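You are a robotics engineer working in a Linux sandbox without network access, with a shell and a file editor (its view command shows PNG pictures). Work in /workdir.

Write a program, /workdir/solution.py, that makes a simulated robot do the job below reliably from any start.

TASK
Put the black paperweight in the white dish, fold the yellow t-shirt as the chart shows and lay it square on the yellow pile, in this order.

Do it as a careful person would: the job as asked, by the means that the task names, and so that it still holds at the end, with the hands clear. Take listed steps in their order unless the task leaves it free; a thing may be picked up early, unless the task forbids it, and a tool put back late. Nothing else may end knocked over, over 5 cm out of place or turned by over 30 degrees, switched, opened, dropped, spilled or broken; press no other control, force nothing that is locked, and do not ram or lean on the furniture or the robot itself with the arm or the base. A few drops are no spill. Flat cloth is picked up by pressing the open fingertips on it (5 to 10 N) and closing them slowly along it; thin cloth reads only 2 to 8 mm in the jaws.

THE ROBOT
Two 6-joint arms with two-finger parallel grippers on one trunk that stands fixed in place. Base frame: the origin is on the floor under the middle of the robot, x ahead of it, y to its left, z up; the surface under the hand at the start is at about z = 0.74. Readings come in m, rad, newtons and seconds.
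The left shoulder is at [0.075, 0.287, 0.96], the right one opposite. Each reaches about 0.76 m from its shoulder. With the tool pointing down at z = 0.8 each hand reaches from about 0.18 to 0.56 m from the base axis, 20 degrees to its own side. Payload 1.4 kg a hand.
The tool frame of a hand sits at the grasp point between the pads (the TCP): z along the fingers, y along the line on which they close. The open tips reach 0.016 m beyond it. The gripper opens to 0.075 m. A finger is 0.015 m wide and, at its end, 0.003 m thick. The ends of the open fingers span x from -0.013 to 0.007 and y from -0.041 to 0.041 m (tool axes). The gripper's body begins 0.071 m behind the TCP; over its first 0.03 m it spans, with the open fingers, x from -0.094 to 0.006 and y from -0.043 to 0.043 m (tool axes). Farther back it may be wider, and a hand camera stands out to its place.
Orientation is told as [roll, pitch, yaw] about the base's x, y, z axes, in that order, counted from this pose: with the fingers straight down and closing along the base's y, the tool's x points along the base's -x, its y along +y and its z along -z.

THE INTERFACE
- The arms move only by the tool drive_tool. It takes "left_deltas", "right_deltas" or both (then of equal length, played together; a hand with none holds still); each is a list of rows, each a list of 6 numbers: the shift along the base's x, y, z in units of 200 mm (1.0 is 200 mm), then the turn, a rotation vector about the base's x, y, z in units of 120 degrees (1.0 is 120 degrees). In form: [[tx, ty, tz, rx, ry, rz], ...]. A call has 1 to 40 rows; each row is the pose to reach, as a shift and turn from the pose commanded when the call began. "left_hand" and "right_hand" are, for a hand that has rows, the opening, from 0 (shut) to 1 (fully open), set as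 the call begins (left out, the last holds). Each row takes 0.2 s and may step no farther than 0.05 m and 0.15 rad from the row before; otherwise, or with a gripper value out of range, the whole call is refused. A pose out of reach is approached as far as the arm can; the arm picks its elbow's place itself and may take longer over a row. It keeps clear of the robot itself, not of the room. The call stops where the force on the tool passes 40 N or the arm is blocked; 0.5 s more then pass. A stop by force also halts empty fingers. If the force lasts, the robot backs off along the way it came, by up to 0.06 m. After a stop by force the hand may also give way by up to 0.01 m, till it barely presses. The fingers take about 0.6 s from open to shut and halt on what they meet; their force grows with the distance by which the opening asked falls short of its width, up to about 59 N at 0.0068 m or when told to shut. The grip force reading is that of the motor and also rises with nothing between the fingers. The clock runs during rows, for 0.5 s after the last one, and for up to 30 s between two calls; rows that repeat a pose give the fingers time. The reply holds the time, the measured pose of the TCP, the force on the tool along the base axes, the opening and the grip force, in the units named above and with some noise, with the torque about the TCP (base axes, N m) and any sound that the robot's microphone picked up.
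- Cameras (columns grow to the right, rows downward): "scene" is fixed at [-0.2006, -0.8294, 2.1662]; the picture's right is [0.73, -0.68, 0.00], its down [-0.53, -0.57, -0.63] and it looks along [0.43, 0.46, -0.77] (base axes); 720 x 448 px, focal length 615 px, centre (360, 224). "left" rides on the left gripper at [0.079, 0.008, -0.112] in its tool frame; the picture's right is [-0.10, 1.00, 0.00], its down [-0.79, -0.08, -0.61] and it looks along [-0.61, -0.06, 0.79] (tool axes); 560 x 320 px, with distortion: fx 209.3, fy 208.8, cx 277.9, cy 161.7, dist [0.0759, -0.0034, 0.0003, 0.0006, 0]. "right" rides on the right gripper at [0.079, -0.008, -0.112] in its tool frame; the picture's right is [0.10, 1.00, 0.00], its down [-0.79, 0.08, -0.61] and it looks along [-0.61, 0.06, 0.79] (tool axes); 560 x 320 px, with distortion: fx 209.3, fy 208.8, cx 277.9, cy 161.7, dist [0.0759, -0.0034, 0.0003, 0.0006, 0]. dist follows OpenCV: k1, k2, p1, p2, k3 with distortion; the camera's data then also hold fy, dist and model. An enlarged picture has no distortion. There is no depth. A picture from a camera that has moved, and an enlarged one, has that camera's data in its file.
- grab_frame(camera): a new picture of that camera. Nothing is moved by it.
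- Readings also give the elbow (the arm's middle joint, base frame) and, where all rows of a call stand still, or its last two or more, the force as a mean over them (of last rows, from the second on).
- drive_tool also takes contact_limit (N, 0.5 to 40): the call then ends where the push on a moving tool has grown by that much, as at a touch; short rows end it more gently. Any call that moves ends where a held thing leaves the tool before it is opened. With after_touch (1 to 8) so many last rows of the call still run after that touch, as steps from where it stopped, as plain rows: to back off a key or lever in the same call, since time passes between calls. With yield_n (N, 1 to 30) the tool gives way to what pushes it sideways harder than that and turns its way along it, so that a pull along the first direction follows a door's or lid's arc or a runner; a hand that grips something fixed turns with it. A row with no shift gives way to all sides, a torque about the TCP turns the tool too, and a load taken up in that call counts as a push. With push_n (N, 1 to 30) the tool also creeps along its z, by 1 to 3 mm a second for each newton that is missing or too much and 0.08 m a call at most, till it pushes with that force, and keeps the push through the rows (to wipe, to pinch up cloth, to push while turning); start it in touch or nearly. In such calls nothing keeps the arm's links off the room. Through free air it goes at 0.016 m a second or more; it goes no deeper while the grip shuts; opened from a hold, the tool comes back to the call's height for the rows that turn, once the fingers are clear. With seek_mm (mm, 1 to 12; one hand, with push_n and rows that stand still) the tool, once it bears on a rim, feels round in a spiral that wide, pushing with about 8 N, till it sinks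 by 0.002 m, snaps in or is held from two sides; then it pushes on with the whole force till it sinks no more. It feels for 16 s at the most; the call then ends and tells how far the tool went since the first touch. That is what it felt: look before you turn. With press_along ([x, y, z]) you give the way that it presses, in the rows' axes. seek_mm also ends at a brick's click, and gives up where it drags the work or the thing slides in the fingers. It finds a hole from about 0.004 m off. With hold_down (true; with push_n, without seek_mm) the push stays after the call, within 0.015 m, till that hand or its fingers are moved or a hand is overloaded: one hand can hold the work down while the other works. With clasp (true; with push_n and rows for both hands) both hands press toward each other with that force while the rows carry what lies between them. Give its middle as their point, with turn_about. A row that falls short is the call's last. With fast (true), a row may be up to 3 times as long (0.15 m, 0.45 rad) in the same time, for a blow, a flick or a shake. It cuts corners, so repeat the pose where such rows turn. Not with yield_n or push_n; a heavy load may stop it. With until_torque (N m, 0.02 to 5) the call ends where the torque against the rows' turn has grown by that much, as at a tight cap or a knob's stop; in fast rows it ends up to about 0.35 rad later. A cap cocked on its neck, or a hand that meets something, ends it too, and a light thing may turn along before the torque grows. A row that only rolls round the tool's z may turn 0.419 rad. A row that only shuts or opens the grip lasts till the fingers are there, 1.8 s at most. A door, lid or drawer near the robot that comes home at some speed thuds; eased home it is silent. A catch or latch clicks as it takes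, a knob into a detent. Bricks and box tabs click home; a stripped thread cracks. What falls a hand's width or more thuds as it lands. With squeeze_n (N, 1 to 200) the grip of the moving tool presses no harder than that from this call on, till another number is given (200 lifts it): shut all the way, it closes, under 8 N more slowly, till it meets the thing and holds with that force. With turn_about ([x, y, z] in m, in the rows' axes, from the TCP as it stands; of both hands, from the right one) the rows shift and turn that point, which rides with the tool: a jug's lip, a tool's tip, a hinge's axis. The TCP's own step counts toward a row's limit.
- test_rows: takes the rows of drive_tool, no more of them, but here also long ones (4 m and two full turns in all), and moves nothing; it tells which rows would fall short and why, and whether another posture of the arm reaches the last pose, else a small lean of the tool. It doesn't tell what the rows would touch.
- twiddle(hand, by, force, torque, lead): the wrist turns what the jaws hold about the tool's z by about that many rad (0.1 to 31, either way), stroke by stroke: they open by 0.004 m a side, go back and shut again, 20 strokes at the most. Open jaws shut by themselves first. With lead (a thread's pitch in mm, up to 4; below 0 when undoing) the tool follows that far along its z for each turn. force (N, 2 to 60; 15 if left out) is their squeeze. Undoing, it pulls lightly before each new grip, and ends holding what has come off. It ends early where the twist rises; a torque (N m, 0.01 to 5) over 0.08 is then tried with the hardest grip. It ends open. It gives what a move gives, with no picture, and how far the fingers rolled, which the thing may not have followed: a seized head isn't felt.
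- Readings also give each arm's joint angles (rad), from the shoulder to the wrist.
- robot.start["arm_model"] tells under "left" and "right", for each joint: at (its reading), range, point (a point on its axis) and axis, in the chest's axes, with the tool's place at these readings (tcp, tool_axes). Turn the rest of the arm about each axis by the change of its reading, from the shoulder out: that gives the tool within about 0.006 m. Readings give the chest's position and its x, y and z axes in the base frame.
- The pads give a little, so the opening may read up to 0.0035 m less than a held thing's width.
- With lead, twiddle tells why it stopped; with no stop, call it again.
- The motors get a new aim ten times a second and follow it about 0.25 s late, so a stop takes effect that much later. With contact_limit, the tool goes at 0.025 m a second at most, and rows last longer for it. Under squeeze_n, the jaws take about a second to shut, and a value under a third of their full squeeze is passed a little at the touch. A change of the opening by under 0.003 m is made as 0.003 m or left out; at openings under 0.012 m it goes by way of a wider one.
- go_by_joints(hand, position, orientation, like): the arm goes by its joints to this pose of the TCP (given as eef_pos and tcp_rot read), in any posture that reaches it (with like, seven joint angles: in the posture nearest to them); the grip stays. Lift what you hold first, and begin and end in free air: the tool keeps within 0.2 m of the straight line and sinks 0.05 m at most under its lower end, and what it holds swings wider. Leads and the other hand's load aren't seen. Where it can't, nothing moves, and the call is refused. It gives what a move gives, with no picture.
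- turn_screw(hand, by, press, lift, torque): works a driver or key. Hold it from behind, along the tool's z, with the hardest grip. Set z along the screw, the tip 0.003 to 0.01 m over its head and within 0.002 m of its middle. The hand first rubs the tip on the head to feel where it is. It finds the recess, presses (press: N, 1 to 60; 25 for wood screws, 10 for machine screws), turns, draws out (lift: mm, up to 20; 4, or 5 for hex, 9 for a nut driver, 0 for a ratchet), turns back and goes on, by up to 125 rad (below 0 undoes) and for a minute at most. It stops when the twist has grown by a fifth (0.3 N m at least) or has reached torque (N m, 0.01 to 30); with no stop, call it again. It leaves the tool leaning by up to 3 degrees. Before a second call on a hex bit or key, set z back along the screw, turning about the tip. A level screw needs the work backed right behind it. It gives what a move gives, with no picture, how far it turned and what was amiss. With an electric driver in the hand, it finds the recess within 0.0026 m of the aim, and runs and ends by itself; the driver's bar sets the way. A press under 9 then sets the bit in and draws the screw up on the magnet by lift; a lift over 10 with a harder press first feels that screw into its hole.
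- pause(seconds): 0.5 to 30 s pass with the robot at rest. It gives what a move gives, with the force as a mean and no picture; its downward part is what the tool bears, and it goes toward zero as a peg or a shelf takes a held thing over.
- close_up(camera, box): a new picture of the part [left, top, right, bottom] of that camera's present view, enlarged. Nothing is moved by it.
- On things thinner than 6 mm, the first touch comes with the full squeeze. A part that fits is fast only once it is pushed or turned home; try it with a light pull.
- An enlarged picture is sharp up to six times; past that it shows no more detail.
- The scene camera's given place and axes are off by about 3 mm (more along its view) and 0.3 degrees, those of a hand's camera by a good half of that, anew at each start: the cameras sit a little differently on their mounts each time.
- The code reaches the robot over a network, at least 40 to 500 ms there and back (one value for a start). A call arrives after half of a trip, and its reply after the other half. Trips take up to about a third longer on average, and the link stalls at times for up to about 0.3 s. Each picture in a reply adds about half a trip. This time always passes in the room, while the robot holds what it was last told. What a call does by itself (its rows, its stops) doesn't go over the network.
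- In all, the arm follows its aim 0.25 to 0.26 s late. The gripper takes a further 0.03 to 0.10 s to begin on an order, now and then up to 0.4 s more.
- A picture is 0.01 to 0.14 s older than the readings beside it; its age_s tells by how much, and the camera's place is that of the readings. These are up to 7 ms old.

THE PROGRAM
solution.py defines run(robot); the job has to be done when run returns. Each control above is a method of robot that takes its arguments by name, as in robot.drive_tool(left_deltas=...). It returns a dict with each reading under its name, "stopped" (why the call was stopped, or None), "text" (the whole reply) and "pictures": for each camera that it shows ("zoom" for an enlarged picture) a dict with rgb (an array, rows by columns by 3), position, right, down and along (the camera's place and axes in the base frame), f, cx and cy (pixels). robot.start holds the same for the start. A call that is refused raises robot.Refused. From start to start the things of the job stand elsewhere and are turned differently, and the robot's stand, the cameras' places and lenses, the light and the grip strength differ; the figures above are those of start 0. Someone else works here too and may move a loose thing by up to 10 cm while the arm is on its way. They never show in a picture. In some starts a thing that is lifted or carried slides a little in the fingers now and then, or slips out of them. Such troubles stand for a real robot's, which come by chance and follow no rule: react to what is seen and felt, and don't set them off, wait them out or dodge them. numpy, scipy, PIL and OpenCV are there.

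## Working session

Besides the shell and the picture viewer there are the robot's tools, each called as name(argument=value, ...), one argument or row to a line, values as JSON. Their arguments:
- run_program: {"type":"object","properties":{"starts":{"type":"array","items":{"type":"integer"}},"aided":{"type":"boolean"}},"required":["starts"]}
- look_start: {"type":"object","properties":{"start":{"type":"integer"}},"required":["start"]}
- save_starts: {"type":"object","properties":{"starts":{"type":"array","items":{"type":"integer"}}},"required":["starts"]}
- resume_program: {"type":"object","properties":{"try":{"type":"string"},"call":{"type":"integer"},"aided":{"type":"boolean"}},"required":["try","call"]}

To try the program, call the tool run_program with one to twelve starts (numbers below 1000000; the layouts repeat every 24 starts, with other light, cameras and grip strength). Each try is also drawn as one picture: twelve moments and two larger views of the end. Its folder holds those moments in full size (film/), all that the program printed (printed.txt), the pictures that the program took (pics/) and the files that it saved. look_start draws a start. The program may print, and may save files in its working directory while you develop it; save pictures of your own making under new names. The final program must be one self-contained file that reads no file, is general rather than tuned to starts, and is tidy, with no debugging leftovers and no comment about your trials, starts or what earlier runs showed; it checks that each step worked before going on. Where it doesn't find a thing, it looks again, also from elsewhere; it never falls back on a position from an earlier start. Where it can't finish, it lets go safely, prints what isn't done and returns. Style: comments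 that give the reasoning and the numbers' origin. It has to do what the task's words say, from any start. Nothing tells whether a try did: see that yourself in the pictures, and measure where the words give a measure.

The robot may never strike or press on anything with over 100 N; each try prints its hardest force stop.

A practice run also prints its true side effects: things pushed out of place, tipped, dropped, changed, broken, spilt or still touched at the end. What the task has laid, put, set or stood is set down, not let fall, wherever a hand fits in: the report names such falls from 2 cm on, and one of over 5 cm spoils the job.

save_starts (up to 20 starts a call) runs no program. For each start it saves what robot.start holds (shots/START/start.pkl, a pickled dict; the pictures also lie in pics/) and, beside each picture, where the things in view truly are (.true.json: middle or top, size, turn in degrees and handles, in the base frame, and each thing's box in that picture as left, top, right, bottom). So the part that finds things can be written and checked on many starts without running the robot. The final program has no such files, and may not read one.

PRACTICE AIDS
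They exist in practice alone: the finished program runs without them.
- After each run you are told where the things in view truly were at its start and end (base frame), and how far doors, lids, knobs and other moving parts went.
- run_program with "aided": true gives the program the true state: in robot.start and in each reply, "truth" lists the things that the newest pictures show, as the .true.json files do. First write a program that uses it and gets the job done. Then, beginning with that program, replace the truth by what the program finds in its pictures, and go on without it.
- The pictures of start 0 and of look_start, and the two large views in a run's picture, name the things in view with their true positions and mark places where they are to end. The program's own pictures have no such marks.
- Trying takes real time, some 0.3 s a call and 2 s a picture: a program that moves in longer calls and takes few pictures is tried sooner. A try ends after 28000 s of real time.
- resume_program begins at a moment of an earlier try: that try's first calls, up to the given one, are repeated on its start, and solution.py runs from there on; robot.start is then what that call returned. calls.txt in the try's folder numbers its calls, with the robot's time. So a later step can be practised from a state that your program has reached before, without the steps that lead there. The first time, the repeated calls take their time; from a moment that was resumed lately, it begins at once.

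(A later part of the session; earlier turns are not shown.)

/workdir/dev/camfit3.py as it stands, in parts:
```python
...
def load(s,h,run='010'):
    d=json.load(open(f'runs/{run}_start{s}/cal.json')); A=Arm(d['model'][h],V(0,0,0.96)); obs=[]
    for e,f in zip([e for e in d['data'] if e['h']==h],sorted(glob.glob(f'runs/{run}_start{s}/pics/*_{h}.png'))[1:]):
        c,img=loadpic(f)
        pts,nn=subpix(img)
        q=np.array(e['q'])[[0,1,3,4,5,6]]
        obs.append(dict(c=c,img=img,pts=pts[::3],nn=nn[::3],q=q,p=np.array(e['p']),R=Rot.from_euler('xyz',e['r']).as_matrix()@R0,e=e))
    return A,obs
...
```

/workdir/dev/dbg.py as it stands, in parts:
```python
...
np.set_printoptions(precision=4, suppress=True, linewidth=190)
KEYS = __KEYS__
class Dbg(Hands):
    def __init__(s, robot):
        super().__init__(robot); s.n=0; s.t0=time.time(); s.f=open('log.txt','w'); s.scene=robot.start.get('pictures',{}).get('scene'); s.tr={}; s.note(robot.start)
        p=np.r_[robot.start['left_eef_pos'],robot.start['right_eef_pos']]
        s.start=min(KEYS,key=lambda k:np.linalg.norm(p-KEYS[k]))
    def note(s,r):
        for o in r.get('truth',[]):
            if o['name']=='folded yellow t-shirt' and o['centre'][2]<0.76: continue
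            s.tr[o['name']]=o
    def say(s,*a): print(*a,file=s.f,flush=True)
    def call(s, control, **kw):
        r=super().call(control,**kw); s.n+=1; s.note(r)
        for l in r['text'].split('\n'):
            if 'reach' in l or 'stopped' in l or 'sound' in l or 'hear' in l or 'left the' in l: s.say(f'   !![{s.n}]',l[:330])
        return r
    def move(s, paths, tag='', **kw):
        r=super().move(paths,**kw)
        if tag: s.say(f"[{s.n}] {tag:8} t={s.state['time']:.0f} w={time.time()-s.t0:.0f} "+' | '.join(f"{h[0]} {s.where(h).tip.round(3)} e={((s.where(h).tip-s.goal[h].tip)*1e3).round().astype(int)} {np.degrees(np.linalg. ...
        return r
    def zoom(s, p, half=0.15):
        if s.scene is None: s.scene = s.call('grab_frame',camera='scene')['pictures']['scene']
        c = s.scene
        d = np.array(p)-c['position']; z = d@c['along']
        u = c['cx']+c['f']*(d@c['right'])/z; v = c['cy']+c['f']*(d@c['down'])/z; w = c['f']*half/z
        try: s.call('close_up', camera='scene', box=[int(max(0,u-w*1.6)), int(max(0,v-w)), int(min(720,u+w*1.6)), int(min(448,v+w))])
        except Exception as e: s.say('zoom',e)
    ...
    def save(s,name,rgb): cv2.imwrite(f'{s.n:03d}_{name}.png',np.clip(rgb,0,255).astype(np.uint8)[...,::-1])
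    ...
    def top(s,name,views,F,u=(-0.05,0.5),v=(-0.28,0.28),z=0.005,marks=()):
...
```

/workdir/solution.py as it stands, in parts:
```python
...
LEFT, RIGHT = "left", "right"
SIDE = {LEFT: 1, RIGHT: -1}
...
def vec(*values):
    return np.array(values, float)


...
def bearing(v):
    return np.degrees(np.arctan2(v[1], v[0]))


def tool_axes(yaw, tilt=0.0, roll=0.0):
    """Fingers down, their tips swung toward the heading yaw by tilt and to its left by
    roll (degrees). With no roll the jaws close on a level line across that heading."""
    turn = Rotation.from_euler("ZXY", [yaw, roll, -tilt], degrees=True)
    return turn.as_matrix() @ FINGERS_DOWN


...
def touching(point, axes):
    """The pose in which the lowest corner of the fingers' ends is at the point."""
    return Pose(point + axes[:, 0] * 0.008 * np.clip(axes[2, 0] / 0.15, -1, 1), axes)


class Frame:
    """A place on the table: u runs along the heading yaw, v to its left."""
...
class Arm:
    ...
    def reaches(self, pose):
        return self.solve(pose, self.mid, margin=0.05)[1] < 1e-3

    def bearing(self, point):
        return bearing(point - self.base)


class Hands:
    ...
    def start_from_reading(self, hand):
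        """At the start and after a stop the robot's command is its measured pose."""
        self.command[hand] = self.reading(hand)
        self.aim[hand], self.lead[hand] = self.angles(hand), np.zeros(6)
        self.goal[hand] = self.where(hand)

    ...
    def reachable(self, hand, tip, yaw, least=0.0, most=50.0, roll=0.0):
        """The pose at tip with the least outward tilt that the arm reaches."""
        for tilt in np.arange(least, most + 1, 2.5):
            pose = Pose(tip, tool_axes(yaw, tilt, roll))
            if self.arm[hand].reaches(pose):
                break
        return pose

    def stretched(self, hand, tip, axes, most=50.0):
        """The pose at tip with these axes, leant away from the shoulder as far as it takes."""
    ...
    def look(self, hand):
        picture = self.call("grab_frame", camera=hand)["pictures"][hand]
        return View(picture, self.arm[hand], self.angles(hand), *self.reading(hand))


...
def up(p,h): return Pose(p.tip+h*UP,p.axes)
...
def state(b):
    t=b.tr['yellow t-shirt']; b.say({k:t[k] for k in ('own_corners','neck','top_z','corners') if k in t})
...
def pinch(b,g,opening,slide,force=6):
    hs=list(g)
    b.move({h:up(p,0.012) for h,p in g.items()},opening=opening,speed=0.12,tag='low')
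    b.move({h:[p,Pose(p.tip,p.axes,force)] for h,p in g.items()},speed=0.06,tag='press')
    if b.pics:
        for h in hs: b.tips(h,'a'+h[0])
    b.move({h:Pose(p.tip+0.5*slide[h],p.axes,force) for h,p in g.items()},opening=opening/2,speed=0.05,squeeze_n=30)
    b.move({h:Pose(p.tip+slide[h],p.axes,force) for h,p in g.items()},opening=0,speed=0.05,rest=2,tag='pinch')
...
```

View /tmp/sheet.png

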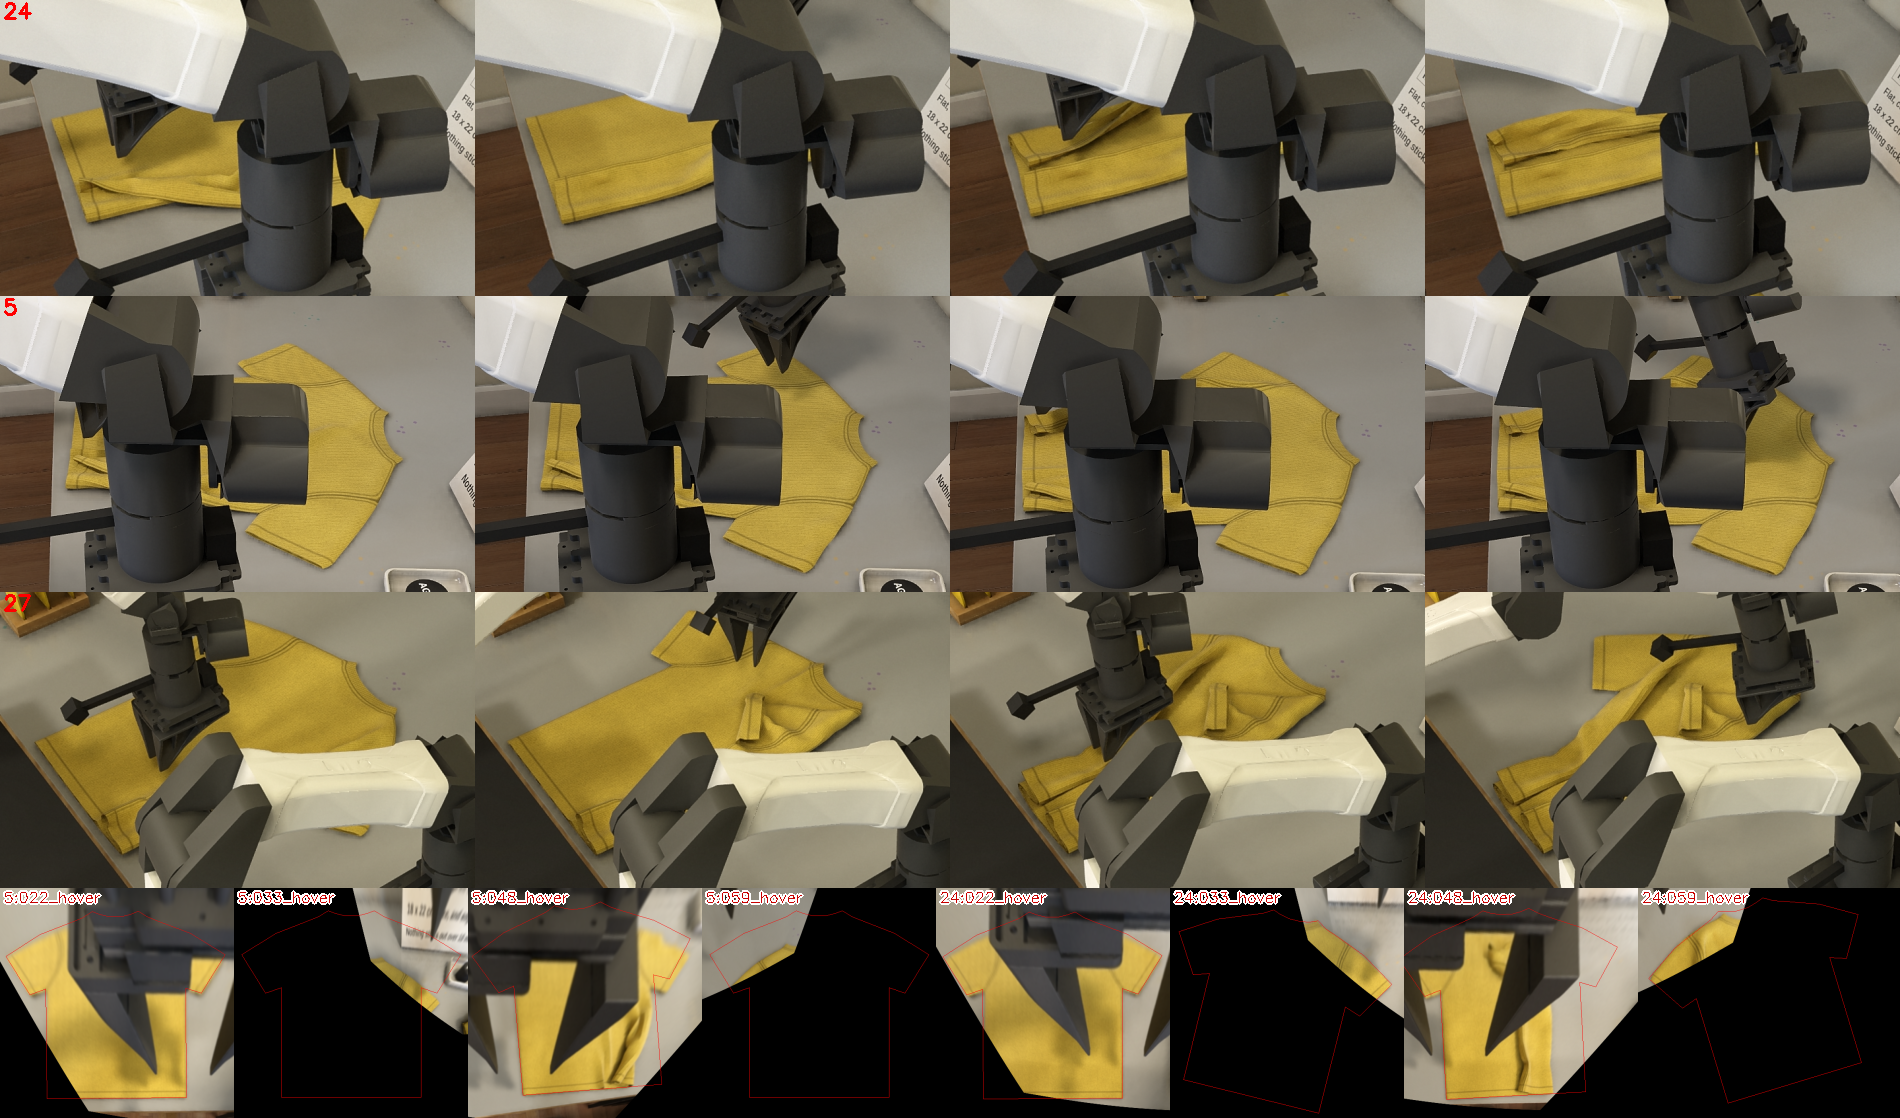

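```bash
cd /workdir; cat > dev/build.py <<'E'
import sys,glob,pickle,os,json
K={}
for d in glob.glob('/workdir/shots/*/start.pkl'):
    st=pickle.load(open(d,'rb')); K[int(d.split('/')[-2])]=list(st['left_eef_pos'])+list(st['right_eef_pos'])
names=[a for a in sys.argv[1:] if not a.startswith('@')]; cal=[a[1:] for a in sys.argv[1:] if a.startswith('@')]
C=dict(json.load(open(f'/workdir/runs/{cal[0]}/cal.json')),start=int(cal[0].split('start')[1])) if cal else None
s=''.join(open(f'/workdir/dev/{n}.py').read() for n in names).replace('__KEYS__',repr(K)).replace('__CAL__',repr(C))
compile(s,'solution.py','exec'); open('/workdir/solution.py','w').write(s)
E
python3 - <<'E'
s=open('/workdir/dev/dbg.py').read()
s=s.replace('KEYS = __KEYS__','KEYS = __KEYS__\nCAL = __CAL__')
s=s.replace('''        super().__init__(robot); s.n=0;''','''        if CAL: robot.start.setdefault('arm_model',CAL['model']); robot.start.setdefault('chest position',[0,0,0.96])
        super().__init__(robot); s.n=0; s.pics=True;''')
s=s.replace('''    def note(s,r):''','''        if CAL:
            s.start=CAL['start']; s.scene=None
            for h in SIDE:
                s.arm[h].error=np.array(CAL['error'][h]); p=np.array(s.state[h+'_eef_pos']); r=list(s.state[h+'_tcp_rot'])
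                s.start_from_reading(h)
                s.call('go_by_joints',hand=h,position=p.tolist(),orientation=r,like=list(s.state[h+'_joint angles']))
    def note(s,r):''')
open('/workdir/dev/dbg.py','w').write(s)
E
cat > dev/late.py <<'E'

def tshirt(b):
    b.call('grab_frame',camera='scene'); return b.tr['yellow t-shirt']
def side_grip(b,h,p,yaw,tilt):
    return b.stretched(h,p,tool_axes(yaw,tilt))
def hem_fold(b,hands,spread,height=0.21):
    t=tshirt(b); c=np.array(t['own_corners']); N=np.array(t['neck']); H=(c[0]+c[1])/2
    S=Frame(H[0],H[1],bearing(N-H)); op=0.032; b.say('strip',S.origin,S.yaw,np.linalg.norm((N-H)[:2]))
    def pose(h,F,u,z):
        p=F(u,SIDE[h]*spread,z); return side_grip(b,h,p,F.yaw-SIDE[h]*90,20 if spread else 0)
    g={h:touching(S(0.016,SIDE[h]*spread,0.003),pose(h,S,0.016,0.003).axes) for h in hands}
    b.move({h:up(p,0.07) for h,p in g.items()},opening=op,tag='hover')
    pinch(b,g,op,{h:S.u*op/2 for h in hands})
    L=Frame(0.265,S.origin[1]-0.04,S.yaw+5)
    b.move({h:[pose(h,S,0.03,0.03),pose(h,L,0,height)] for h in hands},speed=0.12,tag='lifted')
    b.zoom(S(0.15,0,0.08),0.22)
    t=tshirt(b); N=np.array(t['neck']); b.say('neck',N)
    E=Frame(N[0],N[1],bearing(N-L.origin))
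    b.move({h:[pose(h,E,-0.21,0.2),pose(h,E,-0.13,0.125)] for h in hands},speed=0.12,tag='mid')
    b.zoom(S(0.15,0,0.08),0.22)
    b.move({h:[pose(h,E,-0.07,0.06),pose(h,E,-0.035,0.028)] for h in hands},speed=0.1,tag='end')
    b.move({h:pose(h,E,0.0,0.026) for h in hands},opening=0.025,speed=0.06)
    b.move({h:pose(h,E,0.0,0.09) for h in hands})
    b.zoom(E(-0.1,0),0.17); state(b)
    return E
def watch(b,p):
    q=vec(np.clip(p[0],0.3,0.48),max(p[1]+0.27,0.05),0.9)
    b.move({LEFT:b.reachable(LEFT,q,bearing(p-q),25)},opening=0.075,speed=0.3)
def snap(b,name,h=LEFT): b.save(name,b.call('grab_frame',camera=h)['pictures'][h]['rgb'][::-1,::-1])
def turn_over(b,E):
    t=tshirt(b); N=np.array(t['neck']); E=Frame(N[0],N[1],E.yaw); op=0.04
    pile=b.tr['folded yellow t-shirt']; C=np.array(pile['centre']); Q=Frame(C[0],C[1],pile['turn']+90 if 'turn' in pile else 0); b.say(pile)
    b.move({LEFT:b.reachable(LEFT,vec(0.35,0.4,0.92),-30)},speed=0.3)
    g=b.reachable(RIGHT,E(-0.014,0,0.002),E.yaw+90,0); g=touching(g.tip,g.axes); b.say('reach',b.arm[RIGHT].reaches(g),np.degrees(np.arccos(-g.axes[2,2])))
    b.move({RIGHT:up(g,0.07)},opening=op,tag='hover')
    b.move({RIGHT:up(g,0.03)})
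    pinch(b,{RIGHT:g},op,{RIGHT:-E.u*op/2})
    def pose(p,yaw): return side_grip(b,RIGHT,p,yaw,0)
    b.move({RIGHT:[pose(E(-0.05,0,0.06),E.yaw+90),pose(E(-0.13,0,0.17),E.yaw+90),pose(E(-0.18,-0.05,0.25),E.yaw+90)]},speed=0.12,tag='hang')
    b.zoom(E(-0.15,0,0.12),0.2); snap(b,'hang')
    T=0.042
    b.move({RIGHT:[pose((E(-0.18,-0.05,0.27)+Q(-0.1,0,0.27))/2,0),pose(Q(-0.10,0,T+0.225),Q.yaw-90)]},speed=0.2,rest=2,tag='turned')
    watch(b,C); b.zoom(Q(0,0,0.15),0.22); snap(b,'turned')
    b.move({RIGHT:[pose(Q(-0.10,0,T+0.19),Q.yaw-90),pose(Q(-0.02,0,T+0.12),Q.yaw-90)]},speed=0.1,tag='mid')
    b.zoom(Q(0,0,0.1),0.2); snap(b,'mid')
    b.move({RIGHT:[pose(Q(0.05,0,T+0.06),Q.yaw-90),pose(Q(0.085,0,T+0.022),Q.yaw-90)]},speed=0.1,tag='end')
    snap(b,'end')
    b.move({RIGHT:pose(Q(0.12,0,T+0.02),Q.yaw-90)},opening=0.03,speed=0.06)
    b.move({RIGHT:pose(Q(0.125,0,T+0.1),Q.yaw-90)}); snap(b,'free')
    b.move({RIGHT:b.reachable(RIGHT,Q(0.0,0,0.25),0)},opening=0.075,rest=1)
    b.top('pile',[b.look(RIGHT)],Q,u=(-0.18,0.18),v=(-0.16,0.16),z=0.055,marks=[[(-.1145,-.0945),(-.1145,.0945),(.1145,.0945),(.1145,-.0945)]]); b.zoom(Q(0,0,0.05),0.15); state(b)
E
cat > dev/e11.py <<'E'

def run(robot):
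    b=Dbg(robot); b.pics=False
    b.move({LEFT:b.reachable(LEFT,vec(0.3,0.25,0.86),-90,10),RIGHT:b.reachable(RIGHT,vec(0.3,0.0,0.86),90,20)},speed=0.3)
    E=hem_fold(b,[LEFT,RIGHT],0.055)
    turn_over(b,E)
E
python3 -c "
import json
for t in json.load(open('/workdir/shots/0/pics/000_scene.true.json'))['things']:
    if 'folded' in t['name']: print(t)"; python3 dev/build.py core dbg steps late e11 @016_start24
```

```text
{'name': 'folded yellow t-shirt', 'centre': [0.411, -0.255, 0.771], 'size': [0.189, 0.229, 0.021], 'yaw': -92.0, 'tilt': 0, 'foot_top_z': [0.761, 0.782], 'box': [329, 272, 428, 358]}
{'name': 'folded yellow t-shirt', 'centre': [0.41, -0.254, 0.75], 'size': [0.189, 0.229, 0.021], 'yaw': -95.0, 'tilt': 0, 'foot_top_z': [0.738, 0.762], 'box': [326, 310, 424, 361]}
```

```bash
cd /workdir && ls && ls dev && cat dev/core.py
```

```text
dev
pics
runs
shots
solution.py
start0
an9.py
build.py
camfit.py
camfit2.py
camfit3.py
camfit4.py
cols.py
core.py
dbg.py
e1.py
e10.py
e11.py
e2.py
e3.py
e4.py
e5.py
e6.py
e7.py
e8.py
e9.py
fitcal.py
fitcal2.py
fitcal3.py
gfit.py
gfit2.py
grid.py
kin.py
late.py
lib0.py
lib1.py
off.py
rect.py
sheet.py
spheres.pkl
steps.py
t1.py
tmpl.py
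zs.py
from collections import namedtuple

import cv2
import numpy as np
from scipy.optimize import least_squares
from scipy.spatial import cKDTree
from scipy.spatial.transform import Rotation

LEFT, RIGHT = "left", "right"
SIDE = {LEFT: 1, RIGHT: -1}
TABLE = 0.74
FULL_OPENING = 0.075
UP = np.array([0.0, 0.0, 1.0])
# Tool axes with the fingers straight down and closing along the base's y.
FINGERS_DOWN = np.diag([-1.0, 1.0, -1.0])
# The middle of the fingers' ends, in the tool frame (from the robot's description).
TIP = np.array([-0.003, 0.0, 0.016])

# The joints act as springs (N m/rad) behind dry friction, which leaves each so many
# rad short of its aim. Both follow from comparing the commands with the readings.
STIFFNESS = np.array([80.0, 80.0, 80.0, 13.0, 10.0, 10.0])
FRICTION = np.array([0.003, 0.020, 0.012, 0.010, 0.011, 0.011])

# A goal for a hand: where the fingertips truly are, the tool's axes, and how hard (N)
# the tips press down.
Pose = namedtuple("Pose", "tip axes press", defaults=[0.0])


class Trouble(Exception):
    """A step did not work and cannot be put right."""


def vec(*values):
    return np.array(values, float)


def unit(v):
    return v / np.linalg.norm(v)


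def rotation(rotvec):
    return cv2.Rodrigues(np.asarray(rotvec, float))[0]


def turn_between(a, b):
    """The rotation vector that takes the axes a to the axes b."""
    return Rotation.from_matrix(b @ a.T).as_rotvec()


def heading(degrees):
    return vec(np.cos(np.radians(degrees)), np.sin(np.radians(degrees)), 0)


def bearing(v):
    return np.degrees(np.arctan2(v[1], v[0]))


def tool_axes(yaw, tilt=0.0, roll=0.0):
    """Fingers down, their tips swung toward the heading yaw by tilt and to its left by
    roll (degrees). With no roll the jaws close on a level line across that heading."""
    turn = Rotation.from_euler("ZXY", [yaw, roll, -tilt], degrees=True)
    return turn.as_matrix() @ FINGERS_DOWN


def lean(toward, tilt):
    """The turn that swings the fingertips toward this heading by tilt (degrees)."""
    return rotation(heading(toward - 90) * np.radians(tilt))


def touching(point, axes):
    """The pose in which the lowest corner of the fingers' ends is at the point."""
    return Pose(point + axes[:, 0] * 0.008 * np.clip(axes[2, 0] / 0.15, -1, 1), axes)


class Frame:
    """A place on the table: u runs along the heading yaw, v to its left."""

    def __init__(self, x, y, yaw):
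        self.origin, self.yaw = vec(x, y, TABLE), yaw
        self.u, self.v = heading(yaw), heading(yaw + 90)

    def __call__(self, u, v, height=0.0):
        return self.origin + u * self.u + v * self.v + height * UP

    def local(self, points):
        return (np.asarray(points) - self.origin) @ np.c_[self.u, self.v]


class Arm:
    """The kinematics of one arm, as read and as it truly is."""

    # The true arm differs from the read one by an offset of each joint (6 values), by
    # a shift of the fingertips in mid reach (3) and one of the camera on its mount (3).
    # These are their usual sizes, from the robot's description.
    USUAL_ERROR = np.r_[np.radians([0.8, 0.8, 0.8, 2.5, 2.5, 2.0]), 0.005, 0.005, 0.0015, [0.002] * 3]

    def __init__(self, name, model, chest):
        self.name = name
        self.joints = [i for i, (low, high) in enumerate(model["range"]) if high > low]
        self.zero, self.limits, self.points, self.axes = (
            np.array(model[key])[self.joints] for key in ("at", "range", "point", "axis"))
        self.points = self.points + chest
        self.axes /= np.linalg.norm(self.axes, axis=1, keepdims=True)
        self.tcp = np.array(model["tcp"]) + chest
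        self.tool = Rotation.from_matrix(np.array(model["tool_axes"]).T).as_matrix()
        self.base = self.points[0] * [1, 1, 0]
        self.error = np.zeros(12)
        self.mid_jacobian = np.zeros((3, 6))
        ahead = -20 * SIDE[name]
        self.mid, _ = self.solve(Pose(self.base + 0.45 * heading(ahead) + TABLE * UP, tool_axes(ahead)), self.zero)
        self.mid_jacobian = self.read_pose(self.mid)[2][:3]

    def read_pose(self, q):
        """The TCP, the tool's axes and the fingertips' Jacobian that the readings q imply."""
        turn, shift, points, axes = np.eye(3), np.zeros(3), [], []
        for point, axis, angle in zip(self.points, self.axes, q - self.zero):
            points.append(turn @ point + shift)
            axes.append(turn @ axis)
            turn = turn @ rotation(axis * angle)
            shift = points[-1] - turn @ point
        tcp, tool, axes = turn @ self.tcp + shift, turn @ self.tool, np.array(axes)
        return tcp, tool, np.r_[np.cross(axes, tcp + tool @ TIP - np.array(points)).T, axes.T]

    def true_pose(self, q, error=None):
        """The true fingertips, tool axes and Jacobian at the readings q."""
        error = self.error if error is None else error
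        tcp, tool, jacobian = self.read_pose(q + error[:6])
        return tcp + tool @ TIP + error[6:9] - self.mid_jacobian @ error[:6], tool, jacobian

    def solve(self, pose, q, margin=0.0):
        """The readings that bring the hand truly to the pose, and by how much they miss it."""
        low, high = self.limits[:, 0] + margin, self.limits[:, 1] - margin
        # The elbow is nearly straight at 0.5 rad, and the arm then follows badly.
        low[2] = 0.45 + margin
        weight = np.repeat([1.0, 0.3], 3)
        for _ in range(40):
            tip, tool, jacobian = self.true_pose(q)
            miss = weight * np.r_[pose.tip - tip, turn_between(tool, pose.axes)]
            if np.abs(miss).max() < 1e-4:
                break
            jacobian = weight[:, None] * jacobian
            step = jacobian.T @ np.linalg.solve(jacobian @ jacobian.T + 1e-4 * np.eye(6), miss)
            q = np.clip(q + step * min(1.0, 0.4 / np.abs(step).max()), low, high)
        return q, np.linalg.norm(miss)

    def reaches(self, pose):
        return self.solve(pose, self.mid, margin=0.05)[1] < 1e-3

    def bearing(self, point):
        return bearing(point - self.base)


class Hands:
    """Moves both arms through true fingertip poses."""

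    def __init__(self, robot):
        self.robot, self.state = robot, dict(robot.start)
        chest = np.array(self.state["chest position"])
        self.arm = {h: Arm(h, self.state["arm_model"][h], chest) for h in SIDE}
        self.command, self.aim, self.lead, self.goal = {}, {}, {}, {}
        for hand in SIDE:
            self.start_from_reading(hand)

    def call(self, control, **arguments):
        reply = getattr(self.robot, control)(**arguments)
        self.state.update(reply)
        return reply

    def angles(self, hand):
        return np.array(self.state[hand + "_joint angles"])[self.arm[hand].joints]

    def reading(self, hand):
        turn = Rotation.from_euler("xyz", self.state[hand + "_tcp_rot"]).as_matrix()
        return np.array(self.state[hand + "_eef_pos"]), turn @ FINGERS_DOWN

    def where(self, hand):
        return Pose(*self.arm[hand].true_pose(self.angles(hand))[:2])

    def opening(self, hand):
        return self.state[hand + "_opening"]

    def start_from_reading(self, hand):
        """At the start and after a stop the robot's command is its measured pose."""
        self.command[hand] = self.reading(hand)
        self.aim[hand], self.lead[hand] = self.angles(hand), np.zeros(6)
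        self.goal[hand] = self.where(hand)

    def command_for(self, hand, pose):
        """The pose to command so that the soft joints end at the wanted one: each is
        led by its friction, and wound up by the torque that the press takes."""
        arm = self.arm[hand]
        q, _ = arm.solve(pose, self.aim[hand])
        q = q - arm.true_pose(q)[2][2] * pose.press / STIFFNESS
        # The friction changes sides within the first 0.004 rad of a move.
        self.lead[hand] = np.clip(self.lead[hand] + (q - self.aim[hand]) / 0.002, -1, 1)
        self.aim[hand] = q
        return arm.read_pose(q + FRICTION * self.lead[hand])[:2]

    def move(self, paths, speed=0.2, opening=None, rest=0, **options):
        """Takes the hands together through their lists of poses, at no more than speed
        (m/s), and stays for rest rows. The opening (m) is set first. Returns why the
        robot stopped short, or None."""
        paths = {h: [path] if isinstance(path, Pose) else path for h, path in paths.items()}
        rows = {h: [] for h in paths}
        for ends in zip(*paths.values()):
            starts = [self.goal[h] for h in paths]
            # A row lasts 0.2 s. A turn of 1 rad counts as a way of 0.25 m.
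            way = max(max(np.linalg.norm(b.tip - a.tip), 0.25 * np.linalg.norm(turn_between(a.axes, b.axes)),
                          0.004 * abs(b.press - a.press)) for a, b in zip(starts, ends))
            steps = max(1, int(np.ceil(way / (0.2 * speed))))
            for step in range(1, steps + 1):
                aims = [self.command_for(h, between(a, b, step / steps)) for h, a, b in zip(paths, starts, ends)]
                lasts = [rows[h][-1] if rows[h] else self.command[h] for h in paths]
                # The robot takes steps of up to 0.05 m and 0.15 rad.
                parts = max(max(np.linalg.norm(b[0] - a[0]) / 0.049, np.linalg.norm(turn_between(a[1], b[1])) / 0.147)
                            for a, b in zip(lasts, aims))
                parts = max(1, int(np.ceil(parts)))
                for hand, a, b in zip(paths, lasts, aims):
                    rows[hand] += [between(Pose(*a), Pose(*b), (i + 1) / parts)[:2] for i in range(parts)]
            self.goal.update(zip(paths, ends))
        for hand in paths:
            rows[hand] += rows[hand][-1:] * rest
            if opening is not None:
                options[hand + "_hand"] = (opening[hand] if isinstance(opening, dict) else opening) / FULL_OPENING
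        while any(rows.values()):
            for hand in paths:
                tcp, tool = self.command[hand]
                part, rows[hand] = rows[hand][:40], rows[hand][40:]
                options[hand + "_deltas"] = [
                    np.r_[(p - tcp) / 0.2, turn_between(tool, axes) / np.radians(120)].tolist() for p, axes in part]
                self.command[hand] = part[-1]
            reply = self.call("drive_tool", **options)
            if reply["stopped"]:
                for hand in paths:
                    self.start_from_reading(hand)
                return reply["stopped"]
            for hand in paths:
                if hand + " hand out of reach" in reply["text"]:
                    # The robot now counts from the pose that it got to instead.
                    self.command[hand] = self.arm[hand].read_pose(self.angles(hand) + FRICTION * self.lead[hand])[:2]
        return None

    def shift(self, hands, by, **options):
        return self.move({h: Pose(self.goal[h].tip + by, self.goal[h].axes) for h in hands}, **options)

    def set_opening(self, hands, opening, **options):
        return self.move({h: self.goal[h] for h in hands}, opening=opening, **options)

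    def reachable(self, hand, tip, yaw, least=0.0, most=50.0, roll=0.0):
        """The pose at tip with the least outward tilt that the arm reaches."""
        for tilt in np.arange(least, most + 1, 2.5):
            pose = Pose(tip, tool_axes(yaw, tilt, roll))
            if self.arm[hand].reaches(pose):
                break
        return pose

    def stretched(self, hand, tip, axes, most=50.0):
        """The pose at tip with these axes, leant away from the shoulder as far as it takes."""
        arm = self.arm[hand]
        for tilt in np.arange(0, most + 1, 2.5):
            pose = Pose(tip, lean(arm.bearing(tip), tilt) @ axes)
            if arm.reaches(pose):
                break
        return pose

    def look(self, hand):
        picture = self.call("grab_frame", camera=hand)["pictures"][hand]
        return View(picture, self.arm[hand], self.angles(hand), *self.reading(hand))


def between(a, b, share):
    return Pose(a.tip + share * (b.tip - a.tip), rotation(share * turn_between(a.axes, b.axes)) @ a.axes,
                a.press + share * (b.press - a.press))


# ---------------------------------------------------------------------------- seeing

# Lack of blue, as a share of the brightness: about 0.28 on the cloth and under 0.08 on
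# the table, whatever the light. The cloth's edge is half way.
YELLOW = 0.165


def sample(image, pixels):
    """The image's values at these (column, row) places; pixel centres lie at halves."""
    at = np.asarray(pixels, np.float32) - 0.5
    flat = at.ndim == 2
    values = cv2.remap(image, at[None] if flat else at, None, cv2.INTER_LINEAR, borderMode=cv2.BORDER_CONSTANT)
    return values[0] if flat else values


class View:
    """A picture of a hand camera, placed by the present calibration of its arm."""

    def __init__(self, picture, arm, angles, tcp, tool):
        self.arm, self.angles = arm, angles
        self.mount = tool.T @ (picture["position"] - tcp) - TIP
        self.mount_axes = tool.T @ np.c_[picture["right"], picture["down"], picture["along"]]
        self.lens = np.array([[picture["f"], 0, picture["cx"]],
                              [0, picture.get("fy", picture["f"]), picture["cy"]], [0, 0, 1]])
        self.distortion = np.array(picture.get("dist", np.zeros(5)), float)
        self.rgb = cv2.GaussianBlur(picture["rgb"].astype(np.float32), (0, 0), 0.7)
        red, green, blue = cv2.split(self.rgb)
        self.yellow = (np.minimum(red, 1.15 * green) - blue) / (red + green + blue + 30)
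        self.yellow[green < 0.72 * red] = 0  # brown wood is no cloth
        self.edge_rays, self.beside_rays = self.cloth_edges()

    def camera(self, error=None):
        error = self.arm.error if error is None else error
        tip, tool, _ = self.arm.true_pose(self.angles, error)
        return tip + tool @ (self.mount + error[9:]), tool @ self.mount_axes

    def rays(self, pixels):
        if not len(pixels):
            return np.zeros((0, 3))
        flat = cv2.undistortPoints(np.asarray(pixels, float).reshape(-1, 1, 2), self.lens, self.distortion)[:, 0]
        return np.c_[flat, np.ones(len(flat))]

    def on_plane(self, rays, z, error=None):
        """Where the rays meet the height z; rays near the horizon end far away."""
        place, axes = self.camera(error)
        rays = rays @ axes.T
        return place + rays * ((place[2] - z) / np.maximum(-rays[:, 2], 0.05))[:, None]

    def pixels(self, points):
        place, axes = self.camera()
        seen = (points - place) @ axes
        flat = seen[..., :2] / np.maximum(seen[..., 2:], 1e-3)
        square = (flat ** 2).sum(-1, keepdims=True)
        # The tangential terms move a point by under half a pixel; past the picture's
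        # corners the radial ones would fold back.
        k1, k2 = self.distortion[:2]
        flat = flat * np.where(square < 4, 1 + k1 * square + k2 * square ** 2, 2)
        return flat * np.diag(self.lens)[:2] + self.lens[:2, 2]

    def cloth_edges(self):
        """Rays to where yellow cloth borders on the table, and to one pixel farther out."""
        contours, _ = cv2.findContours((self.yellow > YELLOW).astype(np.uint8), cv2.RETR_LIST, cv2.CHAIN_APPROX_NONE)
        points = [contour[::2, 0] + 0.5 for contour in contours if len(contour) > 60]
        if not points:
            return np.zeros((2, 0, 3))
        points = np.vstack(points)
        smooth = cv2.GaussianBlur(self.yellow, (0, 0), 1.2)
        outward = -np.c_[sample(cv2.Sobel(smooth, -1, 1, 0), points), sample(cv2.Sobel(smooth, -1, 0, 1), points)]
        outward /= np.linalg.norm(outward, axis=1, keepdims=True) + 1e-9
        here, next_out = sample(self.yellow, points), sample(self.yellow, points + outward)
        points = points + outward * np.clip((here - YELLOW) / np.maximum(here - next_out, 1e-3), 0, 1.5)[:, None]
        # The table is about 0.8 as bright as the cloth, the fingers in front of it 0.3.
        inside, outside = (sample(self.rgb, points + side * outward)[:, 1] for side in (-3, 3))
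        good = (outside > 0.55 * inside) & (sample(self.yellow, points + 4 * outward) < 0.75 * YELLOW)
        good &= (points > 4).all(1) & (points < np.array(self.yellow.shape[::-1]) - 4).all(1)
        return self.rays(points[good]), self.rays(points[good] + outward[good])

    def outline(self, low, high):
        """The cloth's edges in the base frame, for cloth that bulges between the heights
        low and high: the camera sees the foot of a side that faces it, else the top.
        Gives the points, their outward normals and the size of a pixel across each."""
        place = self.camera()[0]
        points = self.on_plane(self.edge_rays, high)
        along = np.cross(self.edge_rays, np.c_[(self.beside_rays - self.edge_rays)[:, 1::-1] * [1, -1], 0 * points[:, 0]])
        normals = along @ self.camera()[1].T * [1, 1, 0]
        across = self.on_plane(self.beside_rays, high) - points
        pixel = (across * normals).sum(1) / (np.linalg.norm(normals, axis=1) + 1e-12)
        normals = normals * (np.sign(pixel) / (np.linalg.norm(normals, axis=1) + 1e-12))[:, None]
        heights = np.where(((place - points) * normals).sum(1) > 0, low, high)
        return self.on_plane(self.edge_rays, heights), normals, np.abs(pixel) + 1e-9


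class Shape:
    """A closed outline, as close points with their outward normals."""

    def __init__(self, corners):
        self.corners = np.array(corners, float)
        points, normals = [], []
        for a, b in zip(self.corners, np.roll(self.corners, -1, axis=0)):
            count = max(1, int(np.linalg.norm(b - a) / 0.002))
            points += [a + (b - a) * (i + 0.5) / count for i in range(count)]
            normals += [unit(vec(a[1] - b[1], b[0] - a[0]))] * count
        self.points, self.normals = np.array(points), np.array(normals)
        # Edges that face another way count as farther off: 0.03 m for a radian.
        self.tree = cKDTree(np.c_[self.points, 0.03 * self.normals])

    def match(self, frame, points, normals, gate):
        """Which edge points lie within gate of this outline, and the nearest place on it."""
        local, facing = frame.local(points), frame.local(frame.origin + normals)
        nearest = self.tree.query(np.c_[local, 0.03 * facing])[1]
        good = np.linalg.norm(local - self.points[nearest], axis=1) < gate
        return good & ((facing * self.normals[nearest]).sum(1) > 0.8), nearest


# Half of the flat shirt's outline (u from the hem, v from the middle), as the cameras
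# measure it: hem corner, armpit, cuff, shoulder, collar.
HALF_SHIRT = [(0, 0.1668), (0.262, 0.1672), (0.249, 0.205), (0.341, 0.262), (0.392, 0.180), (0.420, 0.108),
              (0.432, 0.078), (0.446, 0.055), (0.439, 0.036), (0.434, 0.015)]
FLAT_SHIRT = Shape(HALF_SHIRT + [(u, -v) for u, v in HALF_SHIRT[::-1]])
SHIRT_HEIGHTS = TABLE + 0.001, TABLE + 0.004


def calibrate(views, shirt, gates, anchor=None):
    """Fits the flat shirt's place and the errors of the arms to the views together.
    Returns the shirt's frame and the number of edge points that agree with it."""
    arms = list({view.arm.name: view.arm for view in views}.values())
    usual = np.tile(Arm.USUAL_ERROR, len(arms))
    for gate in gates:
        matches = []
        for view in views:
            points, normals, pixel = view.outline(*SHIRT_HEIGHTS)
            good, nearest = FLAT_SHIRT.match(shirt, points, normals, gate + 2 * pixel)
            # Neighbouring points err alike, so each counts as much less sure than a pixel.
            doubt = 4 * np.hypot(pixel[good], 0.001)
            matches.append((view, view.edge_rays[good], points[good, 2], nearest[good], doubt))

        def misfit(x):
            frame, errors = Frame(*x[:3]), dict(zip(arms, x[3:].reshape(-1, 12)))
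            parts = []
            for view, rays, heights, nearest, doubt in matches:
                off = frame.local(view.on_plane(rays, heights, errors[view.arm])) - FLAT_SHIRT.points[nearest]
                off = (off * FLAT_SHIRT.normals[nearest]).sum(1)
                parts.append(off / doubt / (1 + (3 * off / gate) ** 2) ** 0.25)
            if anchor is not None: parts.append((x[:3] - anchor) / [0.0005, 0.0005, 0.1])
            return np.concatenate(parts + [x[3:] / usual])

        x = np.concatenate([shirt.origin[:2], [shirt.yaw]] + [arm.error for arm in arms])
        x = least_squares(misfit, x, x_scale=np.r_[0.01, 0.01, 1.0, usual], max_nfev=3).x
        shirt = Frame(*x[:3])
        for arm, error in zip(arms, x[3:].reshape(-1, 12)):
            arm.error = error
    return shirt, [len(match[1]) for match in matches]


def rough_shirt(view):
    """Where the flat shirt's outline best covers the edges in this view."""
    points, normals, _ = view.outline(*SHIRT_HEIGHTS)
    near = np.linalg.norm(points - view.camera()[0], axis=1) < 0.6
    points, normals = points[near], normals[near]
    best, cell = (0, None), 0.01
    # Each edge point votes for the places of the hem's middle that would explain it.
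    for yaw in range(-20, 21, 4):
        frame = Frame(0, 0, yaw)
        axes = np.array([frame.u[:2], frame.v[:2]])
        seen, known = np.nonzero(normals[:, :2] @ (FLAT_SHIRT.normals[::5] @ axes).T > 0.96)
        places = points[seen, :2] - FLAT_SHIRT.points[::5][known] @ axes
        votes, xs, ys = np.histogram2d(*places.T, bins=(np.arange(0, 0.6, cell), np.arange(-0.4, 0.6, cell)))
        votes = cv2.GaussianBlur(votes, (0, 0), 1.5)
        i, j = np.unravel_index(votes.argmax(), votes.shape)
        if votes[i, j] > best[0]:
            best = votes[i, j], Frame(xs[i] + cell / 2, ys[j] + cell / 2, yaw)
    return best[1]


def refit(shape, frame, views, near, gates=(0.03, 0.015, 0.006, 0.004), heights=SHIRT_HEIGHTS):
    """Moves the frame until the part of the shape for which near(u, v) holds lies on the
    edges seen. Returns the new frame and the share of that part that was found."""
    points, normals, pixel = map(np.concatenate, zip(*(view.outline(*heights) for view in views)))
    wanted = near(*shape.points.T)
    pivot = shape.points[wanted].mean(0)
    start = frame

    def placed(x):
        turned = Frame(0, 0, start.yaw + x[2])
        return Frame(*(start(*pivot) - turned(*pivot))[:2] + x[:2], turned.yaw)

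    x = np.zeros(3)
    for gate in gates:
        good, nearest = shape.match(placed(x), points, normals, gate + pixel)
        good &= wanted[nearest]

        def misfit(x):
            off = ((placed(x).local(points[good]) - shape.points[nearest[good]]) * shape.normals[nearest[good]]).sum(1)
            # A part is seldom more than 0.02 m and 10 degrees from where it was.
            return np.r_[off / (4 * np.hypot(pixel[good], 0.001)) / (1 + (3 * off / gate) ** 2) ** 0.25,
                         x / [0.02, 0.02, 10]]

        x = least_squares(misfit, x, x_scale=[0.01, 0.01, 5], max_nfev=5).x
    if not good.any():
        return frame, 0.0
    found = cKDTree(placed(x).local(points[good])).query(shape.points[wanted])[0] < 0.006
    return placed(x), found.mean()
```

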